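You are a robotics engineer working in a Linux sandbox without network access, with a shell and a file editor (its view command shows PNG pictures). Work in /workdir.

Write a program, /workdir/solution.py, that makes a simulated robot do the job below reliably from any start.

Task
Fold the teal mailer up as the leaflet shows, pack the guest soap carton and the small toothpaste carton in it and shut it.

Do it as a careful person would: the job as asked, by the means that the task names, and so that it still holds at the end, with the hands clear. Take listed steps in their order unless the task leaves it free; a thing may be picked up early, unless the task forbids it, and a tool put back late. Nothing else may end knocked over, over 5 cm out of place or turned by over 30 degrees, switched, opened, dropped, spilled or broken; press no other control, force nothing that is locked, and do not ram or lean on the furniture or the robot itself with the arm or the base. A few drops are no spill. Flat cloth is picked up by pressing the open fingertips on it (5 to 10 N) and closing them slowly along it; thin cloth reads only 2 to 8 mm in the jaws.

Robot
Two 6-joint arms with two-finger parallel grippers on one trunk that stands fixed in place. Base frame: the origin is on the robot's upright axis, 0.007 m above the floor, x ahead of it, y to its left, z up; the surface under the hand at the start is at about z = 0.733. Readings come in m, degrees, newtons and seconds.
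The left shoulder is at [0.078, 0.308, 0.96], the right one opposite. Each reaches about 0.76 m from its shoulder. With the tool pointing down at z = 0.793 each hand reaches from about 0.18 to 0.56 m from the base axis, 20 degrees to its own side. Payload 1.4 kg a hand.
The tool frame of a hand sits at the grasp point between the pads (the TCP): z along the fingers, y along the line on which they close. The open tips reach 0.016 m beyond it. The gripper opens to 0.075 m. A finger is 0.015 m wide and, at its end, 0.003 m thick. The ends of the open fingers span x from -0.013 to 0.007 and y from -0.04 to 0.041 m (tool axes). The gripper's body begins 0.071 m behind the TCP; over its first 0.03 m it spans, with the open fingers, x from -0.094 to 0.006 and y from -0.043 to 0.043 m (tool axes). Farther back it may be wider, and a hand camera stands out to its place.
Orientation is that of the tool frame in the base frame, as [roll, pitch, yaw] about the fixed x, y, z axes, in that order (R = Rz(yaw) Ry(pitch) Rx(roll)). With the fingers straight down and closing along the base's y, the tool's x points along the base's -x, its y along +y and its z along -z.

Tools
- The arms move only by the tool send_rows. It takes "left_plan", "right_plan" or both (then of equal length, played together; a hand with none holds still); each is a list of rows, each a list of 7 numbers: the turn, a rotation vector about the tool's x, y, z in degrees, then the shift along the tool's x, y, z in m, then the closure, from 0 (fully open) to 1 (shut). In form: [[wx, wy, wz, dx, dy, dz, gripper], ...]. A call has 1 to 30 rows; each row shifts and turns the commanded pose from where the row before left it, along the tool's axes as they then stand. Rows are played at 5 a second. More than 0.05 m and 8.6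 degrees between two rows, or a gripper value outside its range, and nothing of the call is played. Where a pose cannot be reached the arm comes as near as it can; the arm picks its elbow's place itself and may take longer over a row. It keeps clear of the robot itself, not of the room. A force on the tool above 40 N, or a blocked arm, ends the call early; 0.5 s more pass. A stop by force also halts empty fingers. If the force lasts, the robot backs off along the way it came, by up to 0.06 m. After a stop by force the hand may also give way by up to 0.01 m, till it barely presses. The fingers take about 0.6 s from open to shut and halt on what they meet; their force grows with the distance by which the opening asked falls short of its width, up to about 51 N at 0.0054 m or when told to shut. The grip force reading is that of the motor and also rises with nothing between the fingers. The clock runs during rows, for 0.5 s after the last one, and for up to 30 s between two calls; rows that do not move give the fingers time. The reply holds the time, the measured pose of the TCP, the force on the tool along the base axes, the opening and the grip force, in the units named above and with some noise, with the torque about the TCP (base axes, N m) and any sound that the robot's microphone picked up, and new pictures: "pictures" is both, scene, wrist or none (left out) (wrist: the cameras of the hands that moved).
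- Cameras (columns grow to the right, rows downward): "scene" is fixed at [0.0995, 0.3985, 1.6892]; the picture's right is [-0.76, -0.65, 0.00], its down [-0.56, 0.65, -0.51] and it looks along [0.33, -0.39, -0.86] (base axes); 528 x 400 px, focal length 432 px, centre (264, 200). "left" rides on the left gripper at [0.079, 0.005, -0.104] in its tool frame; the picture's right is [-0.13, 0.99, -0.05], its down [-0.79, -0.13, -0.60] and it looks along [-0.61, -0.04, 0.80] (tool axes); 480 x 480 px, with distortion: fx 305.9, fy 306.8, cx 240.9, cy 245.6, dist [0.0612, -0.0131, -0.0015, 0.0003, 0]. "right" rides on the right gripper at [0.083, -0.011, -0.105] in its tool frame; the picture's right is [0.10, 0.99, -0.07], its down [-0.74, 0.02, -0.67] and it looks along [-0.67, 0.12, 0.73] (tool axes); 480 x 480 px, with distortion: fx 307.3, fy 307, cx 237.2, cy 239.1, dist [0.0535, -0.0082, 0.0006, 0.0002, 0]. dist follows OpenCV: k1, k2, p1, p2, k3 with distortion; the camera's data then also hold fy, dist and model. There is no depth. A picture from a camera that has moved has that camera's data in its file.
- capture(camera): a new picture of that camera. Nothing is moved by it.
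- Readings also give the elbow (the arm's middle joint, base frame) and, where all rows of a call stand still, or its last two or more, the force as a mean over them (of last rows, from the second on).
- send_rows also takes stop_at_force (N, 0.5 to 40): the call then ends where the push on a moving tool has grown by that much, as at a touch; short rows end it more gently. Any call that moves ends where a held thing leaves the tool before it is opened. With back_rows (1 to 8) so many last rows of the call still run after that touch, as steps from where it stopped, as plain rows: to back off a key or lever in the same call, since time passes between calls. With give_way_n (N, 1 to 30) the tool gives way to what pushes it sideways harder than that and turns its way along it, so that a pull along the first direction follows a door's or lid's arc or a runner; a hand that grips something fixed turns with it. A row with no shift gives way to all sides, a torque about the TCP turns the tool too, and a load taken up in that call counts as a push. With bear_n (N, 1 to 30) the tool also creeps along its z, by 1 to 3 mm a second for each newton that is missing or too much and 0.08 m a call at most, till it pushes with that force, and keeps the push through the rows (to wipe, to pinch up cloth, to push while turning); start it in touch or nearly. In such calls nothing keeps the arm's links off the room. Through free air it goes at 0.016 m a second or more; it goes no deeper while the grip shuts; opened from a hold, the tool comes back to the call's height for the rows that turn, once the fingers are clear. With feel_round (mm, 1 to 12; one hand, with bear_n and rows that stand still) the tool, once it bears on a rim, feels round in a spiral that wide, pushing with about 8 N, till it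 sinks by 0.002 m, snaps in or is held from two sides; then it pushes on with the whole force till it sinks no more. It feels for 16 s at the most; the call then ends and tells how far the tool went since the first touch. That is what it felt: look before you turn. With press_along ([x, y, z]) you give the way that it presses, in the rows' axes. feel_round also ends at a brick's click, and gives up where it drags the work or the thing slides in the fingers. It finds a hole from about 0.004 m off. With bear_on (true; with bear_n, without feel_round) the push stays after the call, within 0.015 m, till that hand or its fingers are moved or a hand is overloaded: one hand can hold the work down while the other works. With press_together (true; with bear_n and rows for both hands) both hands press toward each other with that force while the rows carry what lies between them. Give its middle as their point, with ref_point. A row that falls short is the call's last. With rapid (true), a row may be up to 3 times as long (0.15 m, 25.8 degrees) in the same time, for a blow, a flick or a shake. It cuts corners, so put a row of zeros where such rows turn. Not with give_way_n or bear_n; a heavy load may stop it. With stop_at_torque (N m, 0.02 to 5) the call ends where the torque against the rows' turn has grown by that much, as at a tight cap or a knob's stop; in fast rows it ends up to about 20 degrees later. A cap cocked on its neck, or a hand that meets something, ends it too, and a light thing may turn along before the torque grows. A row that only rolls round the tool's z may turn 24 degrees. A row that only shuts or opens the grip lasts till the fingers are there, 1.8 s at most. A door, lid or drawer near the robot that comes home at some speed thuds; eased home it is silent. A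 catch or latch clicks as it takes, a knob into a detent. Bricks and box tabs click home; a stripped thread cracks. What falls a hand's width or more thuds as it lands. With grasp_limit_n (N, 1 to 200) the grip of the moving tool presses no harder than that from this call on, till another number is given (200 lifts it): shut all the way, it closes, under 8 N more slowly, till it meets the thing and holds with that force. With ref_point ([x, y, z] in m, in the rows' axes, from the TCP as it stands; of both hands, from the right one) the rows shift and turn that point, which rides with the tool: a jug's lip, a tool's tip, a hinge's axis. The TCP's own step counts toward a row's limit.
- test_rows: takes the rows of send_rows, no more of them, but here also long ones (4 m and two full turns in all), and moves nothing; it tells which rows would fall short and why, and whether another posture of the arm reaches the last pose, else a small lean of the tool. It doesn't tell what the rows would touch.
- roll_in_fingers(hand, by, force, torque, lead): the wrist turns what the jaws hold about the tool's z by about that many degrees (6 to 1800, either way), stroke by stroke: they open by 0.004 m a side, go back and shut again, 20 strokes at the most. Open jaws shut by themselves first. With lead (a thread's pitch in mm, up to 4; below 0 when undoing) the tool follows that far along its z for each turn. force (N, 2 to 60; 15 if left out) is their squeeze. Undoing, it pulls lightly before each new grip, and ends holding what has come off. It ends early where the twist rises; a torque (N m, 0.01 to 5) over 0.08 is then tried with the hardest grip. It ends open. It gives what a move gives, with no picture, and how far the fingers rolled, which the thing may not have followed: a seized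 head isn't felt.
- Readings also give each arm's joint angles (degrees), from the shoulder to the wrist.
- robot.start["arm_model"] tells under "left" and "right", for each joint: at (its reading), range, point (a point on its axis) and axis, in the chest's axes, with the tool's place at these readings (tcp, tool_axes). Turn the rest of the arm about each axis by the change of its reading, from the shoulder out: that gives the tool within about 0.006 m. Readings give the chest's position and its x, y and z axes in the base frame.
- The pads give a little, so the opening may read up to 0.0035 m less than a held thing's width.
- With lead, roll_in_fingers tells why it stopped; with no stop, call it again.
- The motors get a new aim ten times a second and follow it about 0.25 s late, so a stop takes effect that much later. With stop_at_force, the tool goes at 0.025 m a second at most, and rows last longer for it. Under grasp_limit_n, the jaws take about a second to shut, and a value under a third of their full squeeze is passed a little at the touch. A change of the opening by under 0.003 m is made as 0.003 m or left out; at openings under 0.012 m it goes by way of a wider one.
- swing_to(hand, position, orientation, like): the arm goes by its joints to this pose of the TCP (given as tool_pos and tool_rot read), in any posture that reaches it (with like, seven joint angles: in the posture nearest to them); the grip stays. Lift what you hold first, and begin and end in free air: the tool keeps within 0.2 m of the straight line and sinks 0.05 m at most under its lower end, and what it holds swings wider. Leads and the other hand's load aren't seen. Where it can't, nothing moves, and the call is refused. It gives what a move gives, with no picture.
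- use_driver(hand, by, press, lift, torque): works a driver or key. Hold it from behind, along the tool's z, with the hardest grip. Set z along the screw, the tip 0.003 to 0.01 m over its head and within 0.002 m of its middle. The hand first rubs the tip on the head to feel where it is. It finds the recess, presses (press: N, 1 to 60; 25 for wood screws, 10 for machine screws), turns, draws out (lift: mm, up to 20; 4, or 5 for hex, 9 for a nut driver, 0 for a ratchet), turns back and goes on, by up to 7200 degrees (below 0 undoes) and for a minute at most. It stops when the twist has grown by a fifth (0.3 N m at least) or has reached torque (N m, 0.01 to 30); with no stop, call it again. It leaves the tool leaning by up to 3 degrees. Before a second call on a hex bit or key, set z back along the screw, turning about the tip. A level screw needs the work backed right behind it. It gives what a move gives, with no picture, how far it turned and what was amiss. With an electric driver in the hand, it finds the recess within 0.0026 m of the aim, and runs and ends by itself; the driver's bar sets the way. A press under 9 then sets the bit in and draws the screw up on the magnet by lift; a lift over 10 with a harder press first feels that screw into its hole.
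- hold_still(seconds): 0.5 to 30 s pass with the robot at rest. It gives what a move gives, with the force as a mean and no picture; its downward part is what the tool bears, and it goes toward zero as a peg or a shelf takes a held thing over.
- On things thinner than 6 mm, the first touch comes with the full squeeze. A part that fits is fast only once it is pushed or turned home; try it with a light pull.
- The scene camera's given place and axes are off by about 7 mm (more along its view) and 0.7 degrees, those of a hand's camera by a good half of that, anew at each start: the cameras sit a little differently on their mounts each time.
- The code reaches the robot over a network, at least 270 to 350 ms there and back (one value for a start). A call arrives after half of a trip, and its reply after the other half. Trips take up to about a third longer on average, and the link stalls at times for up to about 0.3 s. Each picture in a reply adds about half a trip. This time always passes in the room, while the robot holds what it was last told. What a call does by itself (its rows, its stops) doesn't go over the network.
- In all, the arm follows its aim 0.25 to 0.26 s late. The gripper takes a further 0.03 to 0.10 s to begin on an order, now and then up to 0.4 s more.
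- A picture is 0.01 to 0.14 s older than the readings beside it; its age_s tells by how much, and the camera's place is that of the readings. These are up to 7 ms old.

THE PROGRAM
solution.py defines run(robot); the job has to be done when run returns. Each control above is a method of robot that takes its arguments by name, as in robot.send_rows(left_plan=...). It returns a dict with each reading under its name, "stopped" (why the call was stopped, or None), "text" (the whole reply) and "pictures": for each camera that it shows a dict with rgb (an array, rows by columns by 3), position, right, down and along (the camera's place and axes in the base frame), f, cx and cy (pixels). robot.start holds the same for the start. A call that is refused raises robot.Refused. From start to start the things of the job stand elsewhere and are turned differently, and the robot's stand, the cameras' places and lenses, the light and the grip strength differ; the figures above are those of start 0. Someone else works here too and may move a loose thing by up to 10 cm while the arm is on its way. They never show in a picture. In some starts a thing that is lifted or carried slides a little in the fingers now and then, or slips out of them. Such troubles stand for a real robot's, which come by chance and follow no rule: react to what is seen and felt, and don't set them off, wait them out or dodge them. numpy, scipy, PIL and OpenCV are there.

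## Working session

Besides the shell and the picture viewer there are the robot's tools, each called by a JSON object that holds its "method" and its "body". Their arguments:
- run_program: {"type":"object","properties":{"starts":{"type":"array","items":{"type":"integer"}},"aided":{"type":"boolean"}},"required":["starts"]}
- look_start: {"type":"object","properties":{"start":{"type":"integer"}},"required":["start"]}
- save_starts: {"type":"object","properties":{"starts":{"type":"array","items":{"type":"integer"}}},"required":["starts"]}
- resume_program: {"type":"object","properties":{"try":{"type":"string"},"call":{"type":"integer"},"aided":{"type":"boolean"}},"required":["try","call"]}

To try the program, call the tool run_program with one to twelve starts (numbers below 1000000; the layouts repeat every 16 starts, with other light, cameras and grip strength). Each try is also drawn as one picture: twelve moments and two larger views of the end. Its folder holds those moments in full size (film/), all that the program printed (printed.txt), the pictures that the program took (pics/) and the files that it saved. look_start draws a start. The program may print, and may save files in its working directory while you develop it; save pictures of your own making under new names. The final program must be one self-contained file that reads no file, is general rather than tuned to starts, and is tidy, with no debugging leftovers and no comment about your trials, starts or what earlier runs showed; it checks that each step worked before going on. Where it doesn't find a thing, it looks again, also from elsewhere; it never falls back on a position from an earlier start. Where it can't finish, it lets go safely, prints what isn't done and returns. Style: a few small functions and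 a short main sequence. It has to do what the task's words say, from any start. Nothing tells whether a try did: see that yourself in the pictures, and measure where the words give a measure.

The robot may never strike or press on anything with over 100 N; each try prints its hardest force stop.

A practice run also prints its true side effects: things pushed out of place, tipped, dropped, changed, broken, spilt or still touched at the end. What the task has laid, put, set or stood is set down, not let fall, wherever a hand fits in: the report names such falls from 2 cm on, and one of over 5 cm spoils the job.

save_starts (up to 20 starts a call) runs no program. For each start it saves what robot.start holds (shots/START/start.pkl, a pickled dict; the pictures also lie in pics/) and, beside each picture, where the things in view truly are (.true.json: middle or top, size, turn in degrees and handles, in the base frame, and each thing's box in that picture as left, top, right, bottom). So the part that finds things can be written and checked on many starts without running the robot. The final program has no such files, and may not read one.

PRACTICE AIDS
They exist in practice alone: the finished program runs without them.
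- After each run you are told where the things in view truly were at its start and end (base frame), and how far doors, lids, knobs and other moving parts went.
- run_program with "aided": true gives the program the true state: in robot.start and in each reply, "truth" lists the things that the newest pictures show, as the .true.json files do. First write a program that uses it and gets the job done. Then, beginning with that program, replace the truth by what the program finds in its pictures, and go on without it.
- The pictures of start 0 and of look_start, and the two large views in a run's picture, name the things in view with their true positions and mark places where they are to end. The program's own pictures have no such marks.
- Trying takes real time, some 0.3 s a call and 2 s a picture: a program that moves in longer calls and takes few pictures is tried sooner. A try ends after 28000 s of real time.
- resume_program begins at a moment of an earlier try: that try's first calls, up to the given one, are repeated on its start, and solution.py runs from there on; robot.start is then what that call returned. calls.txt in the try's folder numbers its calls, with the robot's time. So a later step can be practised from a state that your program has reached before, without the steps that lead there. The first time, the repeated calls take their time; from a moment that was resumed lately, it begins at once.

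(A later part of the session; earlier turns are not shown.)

```bash
cd /workdir && cat src/a_motion.py
```

```text
"""Fold the teal mailer, pack the soap and the toothpaste, and shut the lid.

Lengths are in mm and angles in degrees. A pose is a 4 x 4 matrix; a hand's pose is that of its fingertips.
The box frame sits in the middle of the mailer's floor: x to its right wall, y to its back wall, z up.
"""
import re
from collections import namedtuple
from contextlib import suppress
from itertools import product

import cv2
import numpy as np
from scipy.ndimage import map_coordinates
from scipy.optimize import least_squares
from scipy.spatial.transform import Rotation

HANDS = ('left', 'right')
CAMERAS = ('scene', *HANDS)
SIGN = {'left': -1, 'right': 1}


class Trouble(Exception):
    """A step could not be done."""


# ---------------------------------------------------------------- geometry

def unit(v):
    v = np.asarray(v, float)
    return v / np.maximum(np.linalg.norm(v, axis=-1, keepdims=True), 1e-9)


def flat_distance(points, spot):
    return np.linalg.norm((points - spot)[..., :2], axis=-1)


def cos(a):
    return np.cos(np.radians(a))


def sin(a):
    return np.sin(np.radians(a))


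def turn(rotvec):
    return cv2.Rodrigues(np.radians(np.asarray(rotvec, float)))[0]


def rotvec(rot):
    return Rotation.from_matrix(rot).as_rotvec(degrees=True)


def pose(pos=(0, 0, 0), rot=np.eye(3)):
    T = np.eye(4)
    T[:3, :3], T[:3, 3] = rot, pos
    return T


def inverse(T):
    return pose(-T[:3, 3] @ T[:3, :3], T[:3, :3].T)


def apply(T, points):
    return np.asarray(points, float) @ T[:3, :3].T + T[:3, 3]


def about(point, rot):
    return pose(point - rot @ point, rot)


def blend(A, B, t):
    return pose(A[:3, 3] + t * (B - A)[:3, 3], A[:3, :3] @ turn(t * rotvec(A[:3, :3].T @ B[:3, :3])))


def aim(heading, lean=0, roll=0):
    """Fingers down, then leaned to point toward the heading. With no roll the camera looks that way too."""
    return turn([0, 0, heading]) @ turn([0, 180 - lean, 0]) @ turn([0, 0, roll])


def lean_of(T):
    return np.degrees(np.arcsin(-T[2, 0]))


# ---------------------------------------------------------------- arm kinematics

UPPER_ARM, FOREARM, ELBOW_BEND, WRIST_LINK = 264, 252.24, 13.76, 74
WRIST_TO_TIP, TIP_TO_TCP = np.array([45, 0, 182.3]), pose([-1, 0, -16])
JOINT_LIMITS = np.array([[-140, -86, 24, -86, -86, -116], [140, 116, 173, 86, 86, 116]])
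JOINT_FRICTION = np.array([.5, 1.25, .8, .7, .8, .7])
JOINT_STIFFNESS = np.array([80, 80, 80, 10, 10, 10])
FULL_OPEN = 75
CAMERA, BODY_FRONT = (80, 0, -123), 195


def shoulder(hand):
    return np.array([60, -300 * SIGN[hand], 960])


def forward(hand, q):
    slopes = np.array([q[1], q[1] + q[2] - ELBOW_BEND, q[1] + q[2] + q[3]])
    links = np.array([UPPER_ARM, FOREARM, WRIST_LINK])
    out, up = 20 + links @ sin(slopes), links @ cos(slopes)
    rot = turn([0, 0, q[0]]) @ turn([0, slopes[2], 0]) @ turn([q[4], 0, 0]) @ turn([0, 0, q[5]])
    return pose(shoulder(hand) + [out * cos(q[0]), out * sin(q[0]), up] + rot @ WRIST_TO_TIP, rot)


def joints(hand, T):
    """The joint angles for a pose, and how many degrees are left to the nearest limit."""
    wrist = T[:3, 3] - T[:3, :3] @ WRIST_TO_TIP - shoulder(hand)
    yaw = np.arctan2(wrist[1], wrist[0])
    M = turn([0, 0, -np.degrees(yaw)]) @ T[:3, :3]
    pitch = np.arctan2(M[0, 2], M[2, 2]) % (2 * np.pi)
    out, up = np.hypot(*wrist[:2]) - 20 - WRIST_LINK * np.sin(pitch), wrist[2] - WRIST_LINK * np.cos(pitch)
    span = np.hypot(out, up)
    bend = np.arccos(np.clip((span ** 2 - UPPER_ARM ** 2 - FOREARM ** 2) / (2 * UPPER_ARM * FOREARM), -1, 1))
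    lift = np.arctan2(out, up) - np.arctan2(FOREARM * np.sin(bend), UPPER_ARM + FOREARM * np.cos(bend))
    elbow = bend + np.radians(ELBOW_BEND)
    q = np.degrees([yaw, lift, elbow, pitch - lift - elbow, -np.arcsin(np.clip(M[1, 2], -1, 1)),
                    np.arctan2(M[1, 0], M[1, 1])])
    return q, min(*(q - JOINT_LIMITS[0]), *(JOINT_LIMITS[1] - q))


def levers(hand, q):
    """How far the tips go for each joint's turn, in m a radian."""
    return np.array([(forward(hand, q + d) - forward(hand, q - d))[:3, 3] for d in np.eye(6)]) / np.radians(2000)


Stop = namedtuple('Stop', 'pose force gap speed', defaults=(np.zeros(3), None, None))


class Arms:
    """Both arms: paths of the fingertips, with the joints' offsets and friction made up for."""

    def __init__(self, robot):
        self.robot, self.reply, self.clicks = robot, robot.start, 0
        self.offset = {h: np.zeros(6) for h in HANDS}
        self.command = {h: self.reading(h) for h in HANDS}
        self.goal = dict(self.command)
        self.gap = {h: FULL_OPEN for h in HANDS}
        self.lead = {h: np.zeros(6) for h in HANDS}
        self.force = {h: np.zeros(3) for h in HANDS}

    def reading(self, hand):
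        rot = Rotation.from_euler('xyz', self.reply[hand + '_tool_rot'], degrees=True).as_matrix()
        return pose(np.array(self.reply[hand + '_tool_pos']) * 1000, rot) @ inverse(TIP_TO_TCP)

    def where(self, hand):
        return forward(hand, joints(hand, self.reading(hand))[0] + self.offset[hand])

    def width(self, hand):
        return self.reply[hand + '_gripper_width'] * 1000

    def now(self, hand):
        return Stop(self.goal[hand], self.force[hand], self.gap[hand])

    def correct(self, hand, offset):
        self.goal[hand] = forward(hand, joints(hand, self.goal[hand])[0] + offset - self.offset[hand])
        self.offset[hand] = offset

    def swing(self, hand, T):
        """Set the command outright to a pose given as the motors read it."""
        tcp = T @ TIP_TO_TCP
        angles = Rotation.from_matrix(tcp[:3, :3]).as_euler('xyz', degrees=True)
        self.reply = self.robot.swing_to(hand=hand, position=(tcp[:3, 3] / 1000).tolist(), orientation=angles.tolist())
        self.begin_at(hand, T)

    def begin_at(self, hand, T):
        self.command[hand], self.lead[hand], self.force[hand] = T, np.zeros(6), np.zeros(3)
        self.goal[hand] = forward(hand, joints(hand, T)[0] + self.offset[hand])

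    def within_reach(self, hand, T):
        """The pose, turned a little about the fingertips if it would take a joint past its limit."""
        q, (low, high) = joints(hand, T)[0], JOINT_LIMITS + self.offset[hand]
        if np.allclose(forward(hand, q.clip(low, high)), T, atol=1e-3):
            return T

        def miss(angles):
            error = inverse(T) @ forward(hand, angles)
            return np.r_[4 * error[:3, 3], rotvec(error[:3, :3])]

        nearest = least_squares(miss, q.clip(low, high), bounds=(low, high), ftol=1e-3)
        if np.linalg.norm(nearest.fun) > 15:
            raise Trouble(f'a place is out of the {hand} hand\'s reach')
        return forward(hand, nearest.x)

    def step(self, hand, stop):
        """The TCP's step that takes the hand on to a stop: each joint's command leads by its friction and its load."""
        q, room = joints(hand, stop.pose)
        self.lead[hand] = np.clip(self.lead[hand] + (q - joints(hand, self.goal[hand])[0]) / .1, -1, 1)
        load = np.degrees(levers(hand, q) @ stop.force / JOINT_STIFFNESS) if stop.force.any() else 0
        command = forward(hand, q - self.offset[hand] + self.lead[hand] * JOINT_FRICTION + load)
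        step = inverse(self.command[hand] @ TIP_TO_TCP) @ command @ TIP_TO_TCP
        self.goal[hand], self.command[hand], self.force[hand], self.gap[hand] = stop.pose, command, stop.force, stop.gap
        return step

    def send(self, moments, **options):
        """Play the first of some moments, each with a stop for every hand that moves. Returns those left to play."""
        plans, ends = {h + '_plan': [] for h in moments[0]}, []
        for moment in moments[:24]:
            steps = {h: self.step(h, stop) for h, stop in moment.items()}
            n = int(max(max(np.linalg.norm(rotvec(T[:3, :3])) / 8, np.linalg.norm(T[:3, 3]) / 48) for T in steps.values())) + 1
            for hand, T in steps.items():
                spin, closure = rotvec(T[:3, :3]) / n, 1 - self.gap[hand] / FULL_OPEN
                plans[hand + '_plan'] += [np.r_[spin, T[:3, 3] @ turn(spin * k) / n / 1000, closure].round(7).tolist() for k in range(n)]
            ends.append(len(plans[hand + '_plan']))
        self.reply = self.robot.send_rows(pictures='none', **plans, **options)
        self.clicks += self.reply['text'].count('click')
        stopped = self.reply['stopped'] or ''
        if not stopped and 'short' not in self.reply['text']:
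            return moments[24:]
        idle = {hand: self.now(hand) for hand in HANDS}
        for hand in HANDS:
            self.begin_at(hand, self.reading(hand))
        if 'left the tool' not in stopped:
            raise Trouble(f'a move ended early: {stopped}')
        played = np.searchsorted(ends, int(re.search(r'row (\d+)', stopped)[1]))
        return [idle | moment for moment in moments[played:]]

    def move(self, paths, speed=100, rest=1, **options):
        """Lead the hands through their lists of stops together, at so many mm a second."""
        moments = [{h: self.now(h) for h in paths}]
        for i in range(max(map(len, paths.values()))):
            legs = {h: (moments[-1][h], path[min(i, len(path) - 1)]) for h, path in paths.items()}
            n = max(max(np.linalg.norm((b.pose - a.pose)[:3, 3]) * 5 / (b.speed or speed),
                        np.linalg.norm(rotvec(a.pose[:3, :3].T @ b.pose[:3, :3])) / 4 + np.linalg.norm(b.force - a.force) / 3, 1)
                    for a, b in legs.values())
            for t in np.linspace(0, 1, int(np.ceil(n)) + 1)[1:]:
                moments.append({h: Stop(self.within_reach(h, blend(a.pose, b.pose, t)), a.force + t * (b.force - a.force),
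                                        a.gap if b.gap is None else a.gap + t * (b.gap - a.gap)) for h, (a, b) in legs.items()})
        moments = moments[1:] + moments[-1:] * rest
        while moments:
            moments = self.send(moments, **options)

    def squeeze(self, hand, force):
        self.move({hand: [Stop(self.goal[hand], gap=0)]}, rest=6, grasp_limit_n=force)
```

```bash
cd /workdir && cat src/b_vision.py
```

```text
# ---------------------------------------------------------------- the mailer's shape

Panel = namedtuple('Panel', 'parent hinge axis outline')
HALF_BOARD = 1.5


def mirrored(points):
    return [(-x, y) for x, y in points[::-1]]


def mailer_panels():
    """The panels of the flat blank. Names that end in + lie on its right, those in - on its left."""
    panels = {}
    for name, parent, y, half in [
            ('floor', None, 0, [(93, -56.6), (93, 56.6)]),
            ('front', 'floor', -56.6, [(3.5, -109.7), (7.8, -113.5), (9, -118), (89.7, -118), (89.7, -56.6)]),
            ('back', 'floor', 56.6, [(89.7, 56.6), (89.7, 119.9)]),
            ('lid', 'back', 119.9, [(82.3, 119.9), (82.3, 229.5)]),
            ('flap', 'lid', 229.5, [(78, 229.5), (77, 267), (74, 277), (67, 284), (57, 286.5)])]:
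        panels[name] = Panel(parent, np.array([0, y, 0]), np.array([np.sign(y), 0, 0]), half + mirrored(half))
    for side, sign, flip in ('+', 1, list), ('-', -1, mirrored):
        for name, parent, x, outline in [
                ('outer', 'floor', 93, [(93, -58), (156.3, -58), (156.3, 58), (93, 58)]),
                ('top', 'outer' + side, 156.3, [(156.3, -53.5), (163, -53.5), (163, 53.5), (156.3, 53.5)]),
                ('inner', 'top' + side, 163, [(163, -53.5), (225, -50.5), (225, 50.5), (163, 53.5)]),
                ('front ear', 'front', 89.7,
                 [(89.7, -117), (119, -115), (143.5, -99), (143.5, -63), (140, -60), (89.7, -60)]),
                ('back ear', 'back', 89.7, [(89.7, 60), (140, 60), (143.5, 63), (143.5, 99), (119, 115), (89.7, 117)]),
                ('wing', 'lid', 82.3,
                 [(82.3, 123), (96, 125), (110, 134), (124, 149), (137, 170), (137, 204), (82.3, 223)])]:
            panels[name + side] = Panel(parent, np.array([sign * x, 0, 0]), np.array([0, -sign, 0]), flip(outline))
    return panels


PANELS = mailer_panels()
NAMES = list(PANELS)


def draw_blank():
    """Which panel lies where on the flat blank, in half millimetres round the floor's middle; -1 for none."""
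    chart = np.full((1281, 1281), -1, np.int16)
    for i, panel in enumerate(PANELS.values()):
        cv2.fillPoly(chart, [np.int32(np.round(np.array(panel.outline) * 2 + 640))], i)
    return chart


BLANK = draw_blank()


def panel_at(points):
    cells = np.clip(np.round(points[..., :2] * 2 + 640), 0, 1280).astype(int)
    return BLANK[cells[..., 1], cells[..., 0]]


def rim_points():
    """Points along all the panels' edges: their panel, their place and the way out of the panel."""
    found = []
    for i, panel in enumerate(PANELS.values()):
        corners = np.c_[panel.outline, np.zeros(len(panel.outline))]
        for a, b in zip(corners, np.roll(corners, -1, 0)):
            n = int(np.linalg.norm(b - a) / 5)
            found += [(i, a + (b - a) * (k + .5) / n, unit(np.cross(b - a, [0, 0, 1]))) for k in range(n)]
    return map(np.array, zip(*found))


RIM_PANEL, RIM, RIM_OUT = rim_points()
RIM_CUT = panel_at(RIM + RIM_OUT * 1.2) < 0
FACE = np.array([p for p in np.mgrid[-216:217:24, -110:280:24, :1].reshape(3, -1).T if panel_at(p) >= 0])


def panel_poses(box, angles):
    """For each panel, the pose that takes it from the flat blank to its place."""
    poses = [box]
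    for panel, angle in zip(list(PANELS.values())[1:], angles):
        poses.append(poses[NAMES.index(panel.parent)] @ about(panel.hinge, turn(panel.axis * angle)))
    return np.array(poses)


def place(poses, points):
    return np.einsum('nij,nj->ni', poses[:, :3, :3], points) + poses[:, :3, 3]


def first_hit(poses, eye, points, skip):
    """At what share of the way from the eye to each point the first panel other than skip is met."""
    nearest = np.full(len(points), np.inf)
    for i, T in enumerate(poses):
        start, ends = apply(inverse(T), eye), apply(inverse(T), points)
        share = start[2] / (start[2] - ends[:, 2] + 1e-9)
        met = (share > 0) & (skip != i) & (panel_at(start + (ends - start) * share[:, None]) == i)
        nearest[met] = np.minimum(nearest, share)[met]
    return nearest


# ---------------------------------------------------------------- pictures

def arm_balls(hand, T, gap):
    """Balls (x, y, z, radius) that cover a hand and its arm."""
    balls = [(*CAMERA, 19), (45, 0, -125, 9), (15, 0, -127, 9), (-45, 0, -135, 38), (-45, 0, -180, 40)]
    for side in 1, -1:
        balls += [(x, side * (gap / 2 + y), z, r) for x, y, z, r in
                  [(0, 2, -4, 7), (-4, 3, -15, 12), (-11, 6, -32, 19), (-12, 12, -58, 24), (-52, 8, -62, 26)]]
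        balls += [(-15, side * 24, -92, 28), (-72, side * 24, -90, 28)]
    q = joints(hand, T)[0]
    out, up = np.array([cos(q[0]), sin(q[0]), 0]), np.array([0, 0, 1])
    elbow = shoulder(hand) + (20 + UPPER_ARM * sin(q[1])) * out + UPPER_ARM * cos(q[1]) * up
    wrist = pose(apply(T, -WRIST_TO_TIP), turn([0, 0, q[0]]) @ turn([0, q[1:4].sum(), 0]))
    links = [apply(wrist, [-65, 0, 0]), *np.linspace(apply(wrist, [0, 0, -WRIST_LINK]), elbow + 40 * up, 6),
             *np.linspace(elbow, shoulder(hand), 6)]
    balls = np.array(balls)
    return np.r_[np.c_[apply(T, balls[:, :3]), balls[:, 3]], np.c_[links, np.full(len(links), 46)]]


class View:
    """A picture with its lens and its camera's pose."""

    def __init__(self, name, picture):
        self.name, self.lens, self.rgb = name, picture, picture['rgb'].astype(np.float32)
        axes = Rotation.from_matrix(np.c_[picture['right'], picture['down'], picture['along']]).as_matrix()
        self.camera = pose(np.array(picture['position']) * 1000, axes)
        red, self.green, _ = cv2.split(cv2.GaussianBlur(self.rgb, (0, 0), .7))
        self.tint = self.green - red
        self.teal = self.tint > .3 * self.green + 4

    def pixels(self, points, camera=None):
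        local = apply(inverse(self.camera if camera is None else camera), points)
        x, y = np.moveaxis(np.clip(local[..., :2] / np.maximum(local[..., 2:], 1e-3), -1.2, 1.2), -1, 0)
        k1, k2, p1, p2, _ = self.lens.get('dist', np.zeros(5))
        r = x * x + y * y
        gain = 1 + k1 * r + k2 * r * r
        x, y = x * gain + 2 * p1 * x * y + p2 * (r + 2 * x * x), y * gain + p1 * (r + 2 * y * y) + 2 * p2 * x * y
        f = self.lens['f']
        return np.stack([self.lens['cx'] + f * x, self.lens['cy'] + self.lens.get('fy', f) * y], -1)

    def outline(self, poses):
        """For each pixel, 1 where a panel would cover it."""
        cover = np.zeros(self.teal.shape, np.float32)
        for i, T in enumerate(poses):
            cv2.fillPoly(cover, [np.int32(self.pixels(apply(T, RIM[RIM_PANEL == i])).round())], 1)
        return cover

    def shows(self, pixels, margin=4):
        return ((pixels > margin) & (pixels < np.array(self.tint.shape[::-1]) - 1 - margin)).all(-1)


def sample(image, pixels):
    return map_coordinates(image, [pixels[..., 1], pixels[..., 0]], np.float32, order=1, mode='nearest')


def teal_edges(view, pixels, normals, reach):
    """How far along each normal the nearest edge from teal to something else lies; inf where there is none."""
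    steps = np.arange(-np.ceil(np.max(reach)) - 3, np.ceil(np.max(reach)) + 3.1, .25)
    line = pixels[:, None] + normals[:, None] * steps[:, None]
    tint, teal = sample(view.tint, line), sample(view.teal, line) > .5
    drop = (tint[:, :-8] - tint[:, 8:])[:, 7:-7]
    peak = (drop[:, 1:-1] >= drop[:, :-2]) & (drop[:, 1:-1] > drop[:, 2:])
    edge = peak & teal[:, 2:-22] & (drop[:, 1:-1] > .3 * tint[:, 2:-22] + 2)
    edge &= (np.reshape(reach, (-1, 1)) < 9) | ~teal[:, 24:]
    away = np.where(edge, steps[12:-12], np.inf)
    away = away[np.arange(len(away)), abs(away).argmin(1)]
    return np.where(abs(away) <= reach, away, np.inf)


def camera_mount(view, tips, gap):
    """The camera's pose on its hand, corrected by where the picture shows the fingertips."""
    points, along = [], []
    for side in 1, -1:
        corners = np.array([(-24.8, 0, -23), (-6.5, 0, 0), (5, 0, 0), (5, 2.7, 0), (5.3, 6.6, -23)])
        corners = (corners + [0, gap / 2, 0]) * [1, side, 1]
        for a, b, n in zip(corners, corners[1:], (6, 2, 3, 8)):
            points += list(np.linspace(a, b, n + 2)[1:-1])
            along += [(b - a) * side / 100] * n
    points, given, shift = np.array(points), inverse(tips) @ view.camera, np.zeros(3)
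    for reach in 20, 14, 8, 4, 3:
        pixels = view.pixels(points + shift, given)
        normals = unit(view.pixels(points + shift + along, given) - pixels) @ [[0, -1], [1, 0]]
        steps = np.arange(-reach - 1, reach + 1.1, .25)
        grey = sample(view.green, pixels[:, None] + normals[:, None] * steps[:, None])
        seen = pixels + normals * steps[4:-4][(grey[:, 8:] - grey[:, :-8]).argmax(1), None]
        shift = least_squares(lambda s: np.r_[((view.pixels(points + s, given) - seen) * normals).sum(1), s / 4],
                              shift, loss='cauchy', f_scale=max(.7, reach / 4)).x
    return pose(-shift) @ given


class Tracker:
    """A Kalman filter over the mailer's pose and creases and the errors of the arms and of the scene camera."""

    BOX, CREASES, SCENE = slice(0, 6), slice(6, 22), slice(22, 28)
    ZERO, PLAY = {'left': slice(28, 34), 'right': slice(34, 40)}, {'left': slice(40, 46), 'right': slice(46, 52)}
    PLAY_SIZE = np.array([.15, .2, .2, .4, .4, .4])

    def __init__(self, arms):
        self.arms = arms
        self.x = np.r_[400, 0, 740, 0, 0, -90, np.zeros(46)]
        self.cov = np.diag(np.r_[12, 12, 8, .01, .01, 3, np.full(16, .05), [.7] * 3, 6, 6, 10,
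                                 np.full(12, 1.6), self.PLAY_SIZE, self.PLAY_SIZE] ** 2)
        self.mount = {}

    @staticmethod
    def box_of(x):
        return pose(x[:3], turn([0, 0, x[5]]) @ turn([x[3], x[4], 0]))

    @property
    def box(self):
        return self.box_of(self.x)

    def angle(self, name):
        return self.x[5 + NAMES.index(name)]

    @property
    def poses(self):
        return panel_poses(self.box, self.x[self.CREASES])

    def panel(self, name):
        return self.poses[NAMES.index(name)]

    def reset(self, index, value, doubt):
        self.cov[index], self.cov[:, index] = 0, 0
        index = np.arange(len(self.x))[index]
        self.x[index], self.cov[index, index] = value, np.square(doubt)

    def expect(self, name, angle, doubt):
        """Take a crease to be at an angle; with no doubt it is fixed there."""
        self.reset(5 + NAMES.index(name), angle, doubt + .05)

    def loosen(self, shift, swivel, creases=0):
        """Allow for the mailer having slid, and its loose creases having moved."""
        doubt = np.r_[shift, shift, 0, 0, 0, swivel, creases * (self.cov.diagonal()[self.CREASES] > .003), np.zeros(30)]
        self.cov += np.diag(doubt ** 2)

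    def shoot(self, name):
        arms = self.arms
        view = View(name, arms.robot.capture(camera=name)['pictures'][name])
        view.given = view.camera
        view.joints = {h: joints(h, arms.reading(h))[0] for h in HANDS}
        view.gaps = {h: arms.width(h) for h in HANDS}
        if name in HANDS and name not in self.mount:
            self.mount[name] = camera_mount(view, arms.reading(name), arms.width(name))
        view.camera = self.camera_of(view, self.x)
        return view

    def hand_of(self, view, hand, x):
        return forward(hand, view.joints[hand] + x[self.ZERO[hand]] + x[self.PLAY[hand]])

    def camera_of(self, view, x):
        if view.name == 'scene':
            return view.given @ pose(x[self.SCENE][3:], turn(x[self.SCENE][:3]))
        return self.hand_of(view, view.name, x) @ self.mount[view.name]

    def balls(self, view):
        return np.vstack([arm_balls(h, self.hand_of(view, h, self.x), view.gaps[h])[3 * (h == view.name):] for h in HANDS])

    def unhidden(self, view, points):
        """Which points no arm hides."""
        balls, eye = self.balls(view), view.camera[:3, 3]
        rays, centres = points - eye, balls[:, :3] - eye
        share = np.clip(rays @ centres.T / (rays ** 2).sum(1)[:, None], 0, 1)
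        return (np.linalg.norm(rays[:, None] * share[..., None] - centres, axis=-1) > balls[:, 3]).all(1)

    def edges(self, view, x):
        """The rim points that should show as edges: their numbers, places on the blank, pixels and normals."""
        view.camera, poses = self.camera_of(view, x), panel_poses(self.box_of(x), x[self.CREASES])
        eye, own = view.camera[:3, 3], poses[RIM_PANEL]
        to_eye = unit(np.einsum('nji,nj->ni', own[:, :3, :3], eye - place(own, RIM)))
        flat = RIM + np.sign(to_eye) * [0, 0, HALF_BOARD]
        points, cut_shows = place(own, flat), (to_eye * RIM_OUT).sum(1)
        pixels, scale = view.pixels(points), view.lens['f'] / np.linalg.norm(points - eye, axis=1)
        along = unit(view.pixels(place(own, flat + np.cross([0, 0, 1], RIM_OUT))) - pixels)
        normals = along @ [[0, 1], [-1, 0]] * np.sign(to_eye[:, 2:])
        beside = np.c_[normals, np.zeros(len(RIM))] @ view.camera[:3, :3].T * (2 + 2 / scale)[:, None]
        keep = view.shows(pixels) & self.unhidden(view, points) & (abs(to_eye[:, 2]) * scale > .12)
        keep &= np.minimum(first_hit(poses, eye, points, RIM_PANEL), first_hit(poses, eye, points - beside, RIM_PANEL)) > .995
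        keep &= np.isinf(first_hit(poses, eye, points + beside, RIM_PANEL)) | RIM_CUT & (cut_shows * scale > .3)
        return np.flatnonzero(keep), flat[keep], pixels[keep], normals[keep]

    def support(self, views, x, name=None):
        """How many of the edge points, of one panel or of all, the pictures confirm, and how many they should."""
        found = due = 0
        for view in views:
            index, _, pixels, normals = self.edges(view, x)
            own = np.full(len(index), True) if name is None else RIM_PANEL[index] == NAMES.index(name)
            found += np.isfinite(teal_edges(view, pixels[own], normals[own], 2)).sum()
            due += own.sum()
        return found, due

    def fit(self, views):
        """Match the edges over and over, each time in a narrower band."""
        x, prior = self.x.copy(), np.linalg.inv(self.cov)
        for band in 3, 2, 1.3, .8, .5, .3, .15, 0, 0:
            found = [self.edges(view, x) for view in views]

            def across(state):
                poses = panel_poses(self.box_of(state), state[self.CREASES])
                return np.concatenate([(v.pixels(place(poses[RIM_PANEL[i]], flat), self.camera_of(v, state)) * n).sum(1)
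                                       for v, (i, flat, _, n) in zip(views, found)])

            slopes = (np.array([across(x + d) for d in np.eye(len(x)) / 100]) - across(x)).T * 100
            doubt = np.sqrt((slopes @ self.cov * slopes).sum(1))
            reach = 3 + band * np.minimum(doubt, 16)
            parts = np.split(reach, np.cumsum([len(f[0]) for f in found]))
            away = np.concatenate([teal_edges(v, f[2], f[3], r) for v, f, r in zip(views, found, parts) if len(r)] + [[]])
            seen = np.isfinite(away)
            slopes, away, scale, step = slopes[seen], away[seen], reach[seen] / 4, np.zeros(len(x))
            for _ in range(4):
                weights = .25 / (scale ** 2 + (away - slopes @ step) ** 2) * np.maximum(scale, 1)
                information = prior + slopes.T * weights @ slopes
                step = np.linalg.solve(information, slopes.T @ (weights * away) + prior @ (self.x - x))
            x += step
        return x, np.linalg.inv(information)

    def evidence(self, view):
        """For each pixel: 1 where it is teal, 0 where an arm may hide the mailer, else -1."""
        bare = np.float32(~view.teal)
        for *centre, radius in self.balls(view):
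            depth = apply(inverse(view.camera), centre)[2]
            if depth > 2 * radius:
                cv2.circle(bare, np.int32(view.pixels(centre)), int(view.lens['f'] * radius / depth), 0, -1)
        return view.teal - bare

    def guess(self, box, angles):
        return panel_poses(box, [angles.get(name, self.angle(name)) for name in NAMES[1:]])

    def choose(self, options, *cameras):
        """Which of several sets of panel poses best matches the mailer's outline in new pictures."""
        scores = np.zeros(len(options))
        for view in map(self.shoot, cameras):
            evidence = self.evidence(view)
            scores += [(evidence * view.outline(poses)).sum() for poses in options]
        return int(scores.argmax())

    def gauge(self, name, angles):
        """Take a crease to be near that one of some angles which its outline shows."""
        self.expect(name, angles[self.choose([self.guess(self.box, {name: a}) for a in angles], *HANDS)], 6)

    def search(self, span, swivel, *cameras):
        """Find the mailer anew: where, near its last place, its panels best cover the pictures' teal."""
        shape = place(panel_poses(np.eye(4), self.x[self.CREASES])[panel_at(FACE)], FACE)
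        spots = self.x[:3] + np.mgrid[-span:span:10, -span:span:10, :1].reshape(3, -1).T
        headings = self.x[5] + np.arange(-swivel, swivel, 5)
        scores = np.zeros((len(headings), len(spots)))
        for view in map(self.shoot, cameras):
            evidence = cv2.blur(self.evidence(view), (9, 9))
            for row, heading in zip(scores, headings):
                pixels = view.pixels(spots[:, None] + shape @ turn([0, 0, heading]).T)
                row += cv2.remap(evidence, np.float32(pixels), None, cv2.INTER_NEAREST).mean(1)
        i, k = np.unravel_index(scores.argmax(), scores.shape)
        self.reset([0, 1, 5], [*spots[k, :2], headings[i]], [10, 10, 3])

    def look(self, *cameras):
        """Take pictures and fit the state to them. Tells whether they bear it out; if not, it is left as it was."""
        for hand in set(cameras) & set(HANDS):
            self.reset(self.PLAY[hand], 0, self.PLAY_SIZE * (1 + np.linalg.norm(self.arms.force[hand]) / 10))
        self.views = [self.shoot(name) for name in cameras]
        x, cov = self.fit(self.views)
        found, due = self.support(self.views, x)
        if found < .55 * due + 5:
            return False
        self.x, self.cov = x, cov
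        for hand in HANDS:
            if not self.arms.force[hand].any():
                self.arms.correct(hand, x[self.ZERO[hand]] + x[self.PLAY[hand]])
        return True


# ---------------------------------------------------------------- the table and the cartons

Carton = namedtuple('Carton', 'name length width redness')
SOAP, TOOTHPASTE = Carton('soap', 78, 50, .15), Carton('toothpaste', 105, 28, -.15)
CELL = 2.5
GRID = np.moveaxis(np.mgrid[130:730:CELL, -800:800:CELL, :1][..., 0], 0, -1)


def disc(radius):
    return cv2.getStructuringElement(cv2.MORPH_ELLIPSE, (int(radius / CELL) * 2 + 1,) * 2)


def mean_over(image, shape):
    return cv2.filter2D(np.float32(image), -1, np.float32(shape / shape.sum()))


class TableMap:
    """A hand's picture laid out on the table: how much redder than the table each cell is, and how rough."""

    def __init__(self, eyes, hand):
        view = eyes.shoot(hand)
        self.level = eyes.x[2] - HALF_BOARD
        low, high = (np.float32(view.pixels(GRID + [0, 0, self.level + height])) for height in (1, 19))
        coarse = GRID[2::4, 2::4] + [0, 0, self.level + 19]
        points = coarse.reshape(-1, 3)
        free = eyes.unhidden(view, points) & np.isinf(first_hit(eyes.poses, view.camera[:3, 3], points, -1))
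        free = np.kron(free.reshape(coarse.shape[:2]), np.ones((4, 4), bool)) & view.shows(high)
        self.known = cv2.erode(np.uint8(free), disc(5)) > 0
        light = np.log(cv2.GaussianBlur(view.rgb, (0, 0), 1.2) + 8)
        low, high = (cv2.remap(light, pixels, None, cv2.INTER_LINEAR, borderMode=cv2.BORDER_REPLICATE) for pixels in (low, high))
        self.rough = (cv2.morphologyEx(high, cv2.MORPH_GRADIENT, disc(3)).max(2) > .09) & self.known
        bare = self.known & (cv2.dilate(np.uint8(self.rough), disc(8)) == 0)
        self.bare = bare & (abs(high - np.median(high[bare], 0)).max(2) < .6) if bare.any() else bare
        table = mean_over(high @ [1, -.6, -.4] * self.bare, disc(110)) / (mean_over(self.bare, disc(110)) + 1e-4)
        self.redness = np.array([low, high]) @ [1, -.6, -.4] - table

    def match(self, carton):
        """Score, heading and place of the best printed patch of a carton's size and tint with bare table round it."""
        x, y = np.mgrid[-95:96:CELL, -95:96:CELL]
        ring = abs(np.hypot(x, y) - 83) < 12
        clutter = 1 - mean_over(self.bare, ring) / (mean_over(self.known, ring) + .03)
        foot, top = np.interp(self.redness / carton.redness, [.1, 1, 5, 7], [0, 1, 1, -1]) * self.known
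        solid = np.minimum(abs(foot), abs(top))
        best = (-np.inf,)
        for heading in range(-90, 90, 5):
            out = np.maximum(abs(x * cos(heading) + y * sin(heading)) - carton.length / 2,
                             abs(y * cos(heading) - x * sin(heading)) - carton.width / 2)
            inside, rim = np.clip(.5 - out / 4, 0, 1), np.clip(2 - abs(out - 7) / 3, 0, 1)
            score = mean_over(top + solid + self.rough, inside) / 2 - mean_over(solid, rim) - clutter
            best = max(best, (score.max(), heading, *GRID.reshape(-1, 3)[score.argmax(), :2]))
        return best


def find_carton(maps, carton):
    """The carton's pose on the table by the map that shows it best, or None."""
    score, heading, x, y = max(table.match(carton) for table in maps)
    return pose([x, y, maps[0].level], turn([0, 0, heading])) if score > .45 else None


def bench_top(maps, middle):
    """The bare part of the bench: in each map, the smooth patch that most overlaps what is known to be bench."""
    top = np.zeros(GRID.shape[:2], bool)
    for table in 2 * maps:
        _, patches = cv2.connectedComponents(np.uint8(table.bare))
        votes = np.bincount(patches[table.bare & (top | (abs(GRID - middle)[..., :2] < [60, 330]).all(-1))], minlength=1)
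        if votes.max() > 500:
            top |= patches == votes.argmax()
    return top


def free_spot(bare, allowed, wish):
    """The allowed spot nearest to the wished one that has bare bench all round."""
    cost = flat_distance(GRID, wish) - 3000 * mean_over(bare, disc(60)) * allowed
    return GRID.reshape(-1, 3)[cost.argmin()] + [0, 0, wish[2]]
```

```bash
cd /workdir && cat src/c_1base.py src/c_2cartons.py src/c_3walls.py
```

```text
# ---------------------------------------------------------------- the job

OTHER = {'left': 'right', 'right': 'left'}
SIDE = {'left': '-', 'right': '+'}
UP = np.array([0, 0, 1.])
BENCH = turn([0, 0, -90])
BLANK_MIDDLE = np.array([0, 50, 0])
TRAY_AHEAD, WALL_LINE = 425, -22
GENTLE_GRIP = 8

# Where the left hand looks over the bench from (the right one mirrors it): x, y, heading, lean and sideways tilt.
LOOKOUTS = [(430, 170, 90, -15, -20), (280, 170, 45, 15, 0), (280, 320, 45, 15, 0), (380, 400, 45, 30, 0), (280, 400, 45, 0, 20)]

# The way of the jaws at a side wall: x and z of the inner fingertip, the hand's lean and the gap.
ROLL_OVER = [(64, 115, 35, 0), (50, 103, 25, 20), (42, 86, 15, 50), (38, 68, 8, 72), (40, 49, 2, 66),
             (47, 32, 0, 54), (59, 22, 0, 39), (68, 20, 0, 28)]


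def blade(hand, lean, tilt=0):
    """Pointing across from the hand's own side, one finger over the other, the camera toward the robot."""
    return turn([tilt, 0, 0]) @ aim(90 + 90 * SIGN[hand], lean, 90 * SIGN[hand])


def fork(hand, lean, tilt=0):
    """Pointing across from the hand's own side, the fingers side by side, the camera under the hand."""
    return turn([tilt, 0, 0]) @ aim(90 + 90 * SIGN[hand], lean)


def arc(radius, angle):
    return radius * np.array([cos(angle), 0, sin(angle)])


class Job:
    def __init__(self, robot):
        self.arms = Arms(robot)
        self.eyes = Tracker(self.arms)
        self.ahead, self.bare, self.laden, self.cartons = None, None, None, {}

    @property
    def frame(self):
        """The box frame, turned by quarters so that x points to the robot's right."""
        return self.eyes.box @ pose(rot=turn([0, 0, -90 * round(self.eyes.x[5] / 90 + 1)]))

    def at(self, point, rot, force=(0, 0, 0), gap=None, speed=None):
        frame = self.frame
        return Stop(frame @ pose(point, rot), frame[:3, :3] @ force, gap, speed)

    def press(self, point, rot, force):
        return [self.at(point + 25 * UP, rot, gap=0), self.at(point - 2 * UP, rot, speed=40), self.at(point, rot, -force * UP)]

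    def stand_back(self, *hands):
        self.arms.move({h: [Stop(pose([325, -390 * SIGN[h], 930], aim(0)))] for h in hands}, speed=200, rest=2)

    def see(self, *cameras):
        """Look; where the mailer is not as expected, search for it."""
        if not (self.eyes.look(*cameras) or self.eyes.look(*CAMERAS)):
            self.eyes.search(130, 45, *CAMERAS)
            if not self.eyes.look(*CAMERAS):
                raise Trouble('the mailer is not to be seen as it should be')

    def watch(self, *hands):
        """Bring hands to where their cameras have the whole mailer in view."""
        middle = pose([max(self.eyes.x[0], 380), 0, self.eyes.x[2]], BENCH)
        self.arms.move({h: [Stop(middle @ pose([190 * SIGN[h], -60, 120], aim(90 + 55 * SIGN[h], 35)), gap=60)] for h in hands},
                       speed=150, rest=2)
        self.eyes.loosen(6, 3, 3)

    def view(self):
        self.watch(*HANDS)
        self.see(*CAMERAS)

    def require(self, low, high, *names):
        """Check that the last pictures showed these panels folded to between two angles."""
        for name in names:
            found, due = self.eyes.support(self.eyes.views, self.eyes.x, name)
            if found < .3 * due - 2 or not low < self.eyes.angle(name) < high:
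                raise Trouble(f'the {name} panel has not stayed folded')

    def survey(self):
        for hand in HANDS:
            self.arms.swing(hand, self.arms.reading(hand))
        self.stand_back(*HANDS)
        self.eyes.search(360, 180, 'scene')
        self.eyes.look('scene')
        self.ahead = np.clip(apply(self.eyes.box, BLANK_MIDDLE)[0] - 20, 345, 410)
        middle = pose(np.clip(self.eyes.x[:3], [380, -70, 0], [420, 70, 1000]), BENCH)
        for out, ahead, height, heading, lean, roll in (190, -50, 160, 20, 0, 0), (170, 0, 90, 70, 20, 0), (150, -20, 70, 90, 30, 80):
            self.arms.move({h: [Stop(middle @ pose([out * s, ahead, height], aim(90 + heading * s, lean, roll * s)))]
                            for h, s in SIGN.items()}, speed=150, rest=2)
            self.eyes.look(*HANDS)

    def fold(self, hand, name, keys, force, limit=8):
        """Push a panel round its crease, as hard as it takes, and tell whether the finger got there.

        A key holds the crease's angle, the spot of the blank that is pushed, and the hand's turn.
        """
        arms, eyes, crease = self.arms, self.eyes, PANELS[name]
        angles, poses = [key[0] for key in keys], [pose(*key[1:]) for key in keys]
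        angle = angles[0]
        for _ in range(30):
            target = min(angle + 17, angles[-1])
            index, share = divmod(np.interp(target, angles, range(len(keys))) * .9999, 1)
            tips = blend(poses[int(index)], poses[int(index) + 1], share)
            eyes.expect(name, target, 5)
            panel = eyes.panel(name)
            goal = pose(apply(panel, tips[:3, 3]), (self.frame @ tips)[:3, :3])
            arms.move({hand: [Stop(goal, force * panel[:3, 2])]}, speed=60, rest=0)
            behind = (goal - arms.where(hand))[:3, 3] @ panel[:3, 2]
            angle = target - np.degrees(behind / np.linalg.norm(np.cross(tips[:3, 3] - crease.hinge, crease.axis)))
            force = max(force + .08 * behind, 0)
            if angle > angles[-1] - 5 or force > limit:
                break
        eyes.expect(name, angle, 5)
        return angle > angles[-1] - 20 and np.linalg.norm((goal - arms.where(hand))[:3, 3]) < 20

    # ------------------------------------------------------------ the cartons

    def scan(self):
        """Look over both ends of the bench for the cartons and for bare table."""
        maps = []
        for x, y, heading, lean, tilt in LOOKOUTS:
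            self.arms.move({h: [Stop(pose([x, -y * s, 980], turn([-tilt * s, 0, 0]) @ aim(-heading * s, lean)), gap=0)]
                            for h, s in SIGN.items()}, speed=200, rest=2)
            maps += [TableMap(self.eyes, hand) for hand in HANDS]
        self.stand_back(*HANDS)
        maps += [TableMap(self.eyes, hand) for hand in HANDS]
        self.bare = bench_top(maps, self.eyes.x[:3])
        self.cartons = {carton: find_carton(maps, carton) for carton in (SOAP, TOOTHPASTE)}

    def grip_for(self, hand, spot):
        """The most upright grip across a carton that the arm reaches, and a pose near it that has the carton in view."""
        grips = []
        for heading, lean, tilt in product((0, 180), (0, 15, 30, 40), (0, 10, -10, 20, -20)):
            grip = spot @ pose(7 * UP, turn([tilt, 0, 0]) @ aim(heading, lean))
            watch = pose(70 * UP + (25 - .9 * lean) * cos(heading) * spot[:3, 0]) @ grip
            room = min(joints(hand, T)[1] for T in (grip, watch))
            if room > 2 and apply(watch, CAMERA)[0] > BODY_FRONT:
                grips.append((lean + 2 * abs(tilt) + abs(joints(hand, grip)[0][5]) / 8, grip, watch))
        if not grips:
            raise Trouble('a carton is out of reach')
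        return min(grips, key=lambda found: found[0])[1:]

    def pick(self, carton):
        """Take a carton in the jaws of the nearer hand, and tell which that is."""
        arms = self.arms
        for _ in range(8):
            if self.cartons[carton] is None:
                self.scan()
                continue
            spot = self.cartons[carton]
            hand = HANDS[int(spot[1, 3] < 0)]
            watch = self.grip_for(hand, spot)[1]
            arms.move({hand: [Stop(watch, gap=FULL_OPEN)]}, speed=150, rest=3)
            seen = self.cartons[carton] = find_carton([TableMap(self.eyes, hand)], carton)
            if seen is None or np.linalg.norm((seen - spot)[:3, 3]) > 15 or abs(seen[:3, 0] @ spot[:3, 1]) > sin(16):
                continue
            grip = self.grip_for(hand, seen)[0]
            arms.move({hand: [Stop(pose(30 * UP) @ grip), Stop(grip, speed=60)]}, rest=2)
            arms.squeeze(hand, GENTLE_GRIP)
            if self.holds(hand, carton):
                self.laden = hand
                return hand
            arms.move({hand: [Stop(grip, gap=FULL_OPEN)]}, rest=3, grasp_limit_n=200)
            arms.move({hand: [Stop(pose(50 * UP) @ grip)]})
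        raise Trouble(f'the {carton.name} cannot be picked up')

    def holds(self, hand, carton):
        return 14 < self.arms.width(hand) < carton.width + 9

    def set_down(self, hand, carton, path, play):
        """Carry a carton along a path and let it go at the end. Tells whether it was still in the jaws."""
        arms = self.arms
        for T in path:
            arms.move({hand: [Stop(T)]}, speed=40 if T is path[-1] else 100)
            held = self.holds(hand, carton)
            if not held:
                break
        arms.move({hand: [Stop(T, gap=min(arms.width(hand) + play, FULL_OPEN))]}, rest=3, grasp_limit_n=200)
        self.cartons[carton], self.laden = None, None
        arms.move({hand: [Stop(path[-2])]}, speed=60, rest=2)
        return held

    def in_the_way(self, points):
        """Where a carton would be hit by the blank or by the hands."""
        x, y = points[..., 0], points[..., 1]
        return (np.hypot(x - self.ahead, y) < 310) | (abs(y) < 405) & (x < 555)

    def make_room(self):
        """Set the cartons aside where they lie in the way."""
        self.scan()
        for carton in 3 * (SOAP, TOOTHPASTE):
            if self.cartons[carton] is not None and not self.in_the_way(self.cartons[carton][:3, 3]):
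                continue
            hand = self.pick(carton)
            grip, level = self.arms.goal[hand], self.cartons[carton][2, 3]
            allowed = ~self.in_the_way(GRID) & (flat_distance(GRID, shoulder(hand)) < 520)
            spot = free_spot(self.bare, allowed, [self.ahead + 60, -400 * SIGN[hand], level])
            end = pose(spot + 6 * UP, BENCH @ fork(hand, lean_of(grip)))
            halfway = pose((grip + end)[:3, 3] / 2 + 15 * UP, aim(0, lean_of(grip)))
            halfway[0, 3] = min(halfway[0, 3], 500)
            if self.set_down(hand, carton, [pose(14 * UP) @ grip, halfway, pose(15 * UP) @ end, end], 30):
                self.cartons[carton] = pose(spot, BENCH)
                self.bare &= flat_distance(GRID, spot) > 60
            self.arms.move({hand: [Stop(pose(50 * UP) @ end)]})
            self.stand_back(hand)

    def lies_inside(self, hand, y):
        """Whether a hand above the mailer sees a carton along a line of its floor."""
        view = self.eyes.shoot(hand)
        points = apply(self.frame, np.mgrid[-75:76:5, y - 20:y + 21:5, 20:21].reshape(3, -1).T)
        seen = self.eyes.unhidden(view, points) & (first_hit(self.eyes.poses, view.camera[:3, 3], points, -1) > 1)
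        seen &= view.shows(view.pixels(points))
        return sample(view.teal, view.pixels(points[seen])).sum() < .8 * seen.sum()

    def pack(self, carton):
        """Lay the soap along the back wall, or the toothpaste along the front wall."""
        arms = self.arms
        for _ in range(4):
            self.stand_back(*HANDS)
            hand = self.pick(carton)
            grip, s = arms.goal[hand], SIGN[hand]
            lean = lean_of(grip)
            y, tilt = (51 - arms.width(hand) / 2, 22) if carton is SOAP else (-22, 3)
            self.watch(OTHER[hand])
            arms.move({hand: [Stop(pose(14 * UP) @ grip), self.at([320 * s, 0, 22], aim(90 + 30 * s, lean)),
                              self.at([200 * s, -15, 26], fork(hand, lean, 12))]}, rest=2)
            self.see(*CAMERAS)
            low = 9 + sin(tilt) * carton.width / 2
            path = [self.frame @ pose([x, y - 1.6 * tilt, low + 75], fork(hand, lean, max(tilt, 12))) for x in (180 * s, 0)]
            self.set_down(hand, carton, [*path, self.frame @ pose([0, y, low], fork(hand, lean, tilt))], 7)
            packed = self.lies_inside(hand, y)
            arms.move({hand: [Stop(path[0])]}, speed=150)
            if packed:
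                return
        raise Trouble(f'the {carton.name} keeps slipping out')

    # ------------------------------------------------------------ the front and back walls

    def drag(self, spots, target, angle):
        """Press on the flat blank at spots round its middle, and slide that to the target while it turns."""
        arms, eyes, middle = self.arms, self.eyes, apply(self.eyes.box, BLANK_MIDDLE)

        def stop(hand, t, height, force=0, speed=None):
            point, ahead = (middle + u * (target - middle) + turn([0, 0, (u - .6) * angle]) @ spots[hand] for u in (t, t + .01))
            rot = BENCH @ blade(hand, 20, max(point[0] - 470, 0) / 5)
            return Stop(pose(point + height * UP, rot), force * (unit(ahead - point) / 2 - UP), 0, speed)

        arms.move({h: [stop(h, 0, 60), stop(h, 0, 15), stop(h, 0, -1, 0, 40),
                       *(stop(h, t, -1, 6, 60) for t in np.linspace(0, 1.2, 6)), stop(h, 1.2, -1), stop(h, 1.2, 90)]
                   for h in spots}, speed=150, rest=2)
        eyes.x[:3] = target - turn([0, 0, angle]) @ (middle - eyes.x[:3])
        eyes.x[5] += angle
        eyes.search(120, 44, 'scene')
        self.see(*CAMERAS)

    def lay_out(self):
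        """Bring the blank before the robot, its front toward the right hand and its lid toward the left."""
        eyes = self.eyes
        for _ in range(8):
            middle, angle = apply(eyes.box, BLANK_MIDDLE), -eyes.x[5]
            target = np.array([self.ahead, 10, middle[2]])
            if np.linalg.norm(target - middle) > 90:
                nearer = HANDS[int(middle[1] < 0)]
                self.stand_back(OTHER[nearer])
                self.drag({nearer: np.zeros(3)}, target, 0)
            elif np.linalg.norm(target - middle) > 20 or abs(angle) > 12:
                self.drag({h: [0, -105 * SIGN[h], 0] for h in HANDS}, target, np.clip(1.2 * angle, -58, 58))
            else:
                return
        raise Trouble('the blank does not slide into place')

    def finger(self, hand, point, lean=50, force=0, speed=None):
        """Shut jaws on the line along which the walls are pushed."""
        return self.at(np.add(point, [0, WALL_LINE, 0]), blade(hand, lean), -force * UP, 0, speed)

    def lift_front(self):
        """Slide a finger under the raised front edge and lift the floor by it. Tells whether it has come along."""
        arms, eyes, hinge = self.arms, self.eyes, np.array([-56.6, 0, 0])
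        arms.move({'right': [self.finger('right', [150, 0, 75], speed=100), self.finger('right', [135, 0, 1]),
                             self.finger('right', [113, 0, 1])]}, speed=50)
        edge = (inverse(self.frame) @ arms.where('right'))[0, 3] - hinge[0]
        path = (8, edge - 5), (20, edge - 5), (35, 161), (50, 153), (60, 150)
        arms.move({'right': [self.finger('right', hinge + arc(radius, angle)) for angle, radius in path]}, speed=50, rest=6)
        lifted = eyes.guess(eyes.box @ about(PANELS['back'].hinge, turn([-55, 0, 0])), {'back': 55})
        return eyes.choose([eyes.poses, lifted], *CAMERAS) == 1

    def pry(self):
        """Hold the back wall down, lift the front edge by friction and get a finger under it. Tells whether it is."""
        arms, eyes, hinge = self.arms, self.eyes, np.array([-56.6, 0, 0])

        def pad(point, lean, force=(0, 0, 0), speed=None):
            rot = blade('right', lean)
            return self.at(point + 20 * rot[:, 1] + [0, WALL_LINE, 0], rot, force, 40, speed)

        arms.move({'left': self.press([-72, WALL_LINE, 0], blade('left', 35), 14), 'right': [pad([126, 0, 25], 10)]})
        eyes.loosen(3, 1)
        self.see('right', 'scene')
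        arms.move({'right': [pad([124, 0, -4], 10, speed=20), pad([118, 0, -4], 10, arc(-4, 0), 15),
                             *(pad(hinge + arc(172, a), 10 - a / 2, arc(-4, a) + UP * min(a / 16, .5), 6 if a < 5 else 35)
                               for a in (1, 4, 10, 18, 26, 34, 42))]}, rest=5)
        arms.move({'right': [pad([125, 0, 150], 0)]}, speed=60)
        under = self.lift_front() or self.lift_front()
        arms.move({'right': [self.finger('right', hinge + arc(160, 30)), self.finger('right', [100, 0, 22])]})
        arms.move({'left': [self.finger('left', spot, 35) for spot in ([-72, 0, 0], [-72, 0, 45], [-18, 0, 50])]})
        return under

    def fold_walls(self):
        """Push the front wall and then the back wall far over, so that they spring back to upright."""
        arms, eyes, hinge = self.arms, self.eyes, np.array([-56.6, -WALL_LINE, 0])
        for _ in range(4):
            self.lay_out()
            if self.pry():
                break
            self.view()
        else:
            raise Trouble('the blank cannot be lifted off the table')
        arms.move({'left': self.press([-18, WALL_LINE, 0], blade('left', 35), 18)}, speed=40)
        rot = blade('right', 50)
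        self.fold('right', 'front', [(20, [WALL_LINE, -105, 0], rot), (140, [WALL_LINE, -103, 0], rot)], 2.5)
        arms.move({'right': [self.finger('right', [22, 0, 16], 51, 6), self.finger('right', [26, 0, 5], 53, 10)]}, speed=40)
        arms.move({'left': [self.finger('left', [-18, 0, 0], 35), self.finger('left', [-18, 0, 60], 25),
                            *(self.finger('left', hinge + [x, 0, z], lean) for x, z, lean in ((-93, 150, 25), (-253, 150, 30), (-253, 40, 45))),
                            *(self.finger('left', hinge + arc(r, 180 - a), 45) for a, r in ((12, 222), (35, 215), (55, 190), (75, 130), (80, 56)))]},
                  speed=150)
        rot = blade('left', 45)
        self.fold('left', 'back', [(80, [0, 110, 0], rot), (148, [0, 108, 0], rot)], 2.5)
        arms.robot.hold_still(seconds=2)
        arms.move({'left': [self.finger('left', hinge + [x, 0, 60]) for x in (-3, -73)]}, speed=60)
        arms.move({'right': [self.finger('right', spot) for spot in ([26, 0, 8], [40, 0, 45], [130, 0, 60])]}, speed=60, rest=5)
        eyes.expect('front', 86, 6)
        eyes.expect('back', 80, 6)
        for name in NAMES:
            if 'ear' in name or name in ('lid', 'flap'):
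                eyes.expect(name, *((-5, 6) if 'ear' in name else (0, 2)))
        eyes.loosen(5, 1)
        self.view()
        self.require(65, 105, 'front', 'back')

    def carry(self, hand, ahead, heading):
        """Take the mailer by its front wall and slide it to the middle of the bench, turned to the heading."""
        arms, eyes = self.arms, self.eyes

        def stop(box, height, gap):
            return Stop(box @ pose([35 * SIGN[hand], -57, height], aim(90, 0, 90)), gap=gap)

        arms.move({hand: [stop(eyes.box, 100, 50)]}, speed=150, rest=2)
        self.see(hand)
        start = eyes.box
        eyes.x[[0, 1, 5]] = ahead, 0, heading
        arms.move({hand: [stop(start, 38, 50)]})
        arms.squeeze(hand, 15)
        arms.move({hand: [stop(blend(start, eyes.box, t), 38, 0) for t in (.25, .5, .75, 1)]}, speed=60)
        arms.move({hand: [stop(eyes.box, 38, 30)]}, rest=2)
        arms.move({hand: [stop(eyes.box, 100, 30)]}, grasp_limit_n=200)
        eyes.loosen(3, 3)
        self.view()

    def centre(self):
        """Bring the mailer to face the robot from the middle of the bench, unless it does."""
        for _ in range(4):
            if flat_distance(self.eyes.x[:2], [TRAY_AHEAD, 0]) < 30 and abs(self.eyes.x[5] + 90) < 10:
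                return
            self.carry('left', TRAY_AHEAD, -90)
        raise Trouble('the mailer does not slide into place')

    def face_robot(self):
        self.carry('right', self.ahead + 10, -62)
        self.centre()
```

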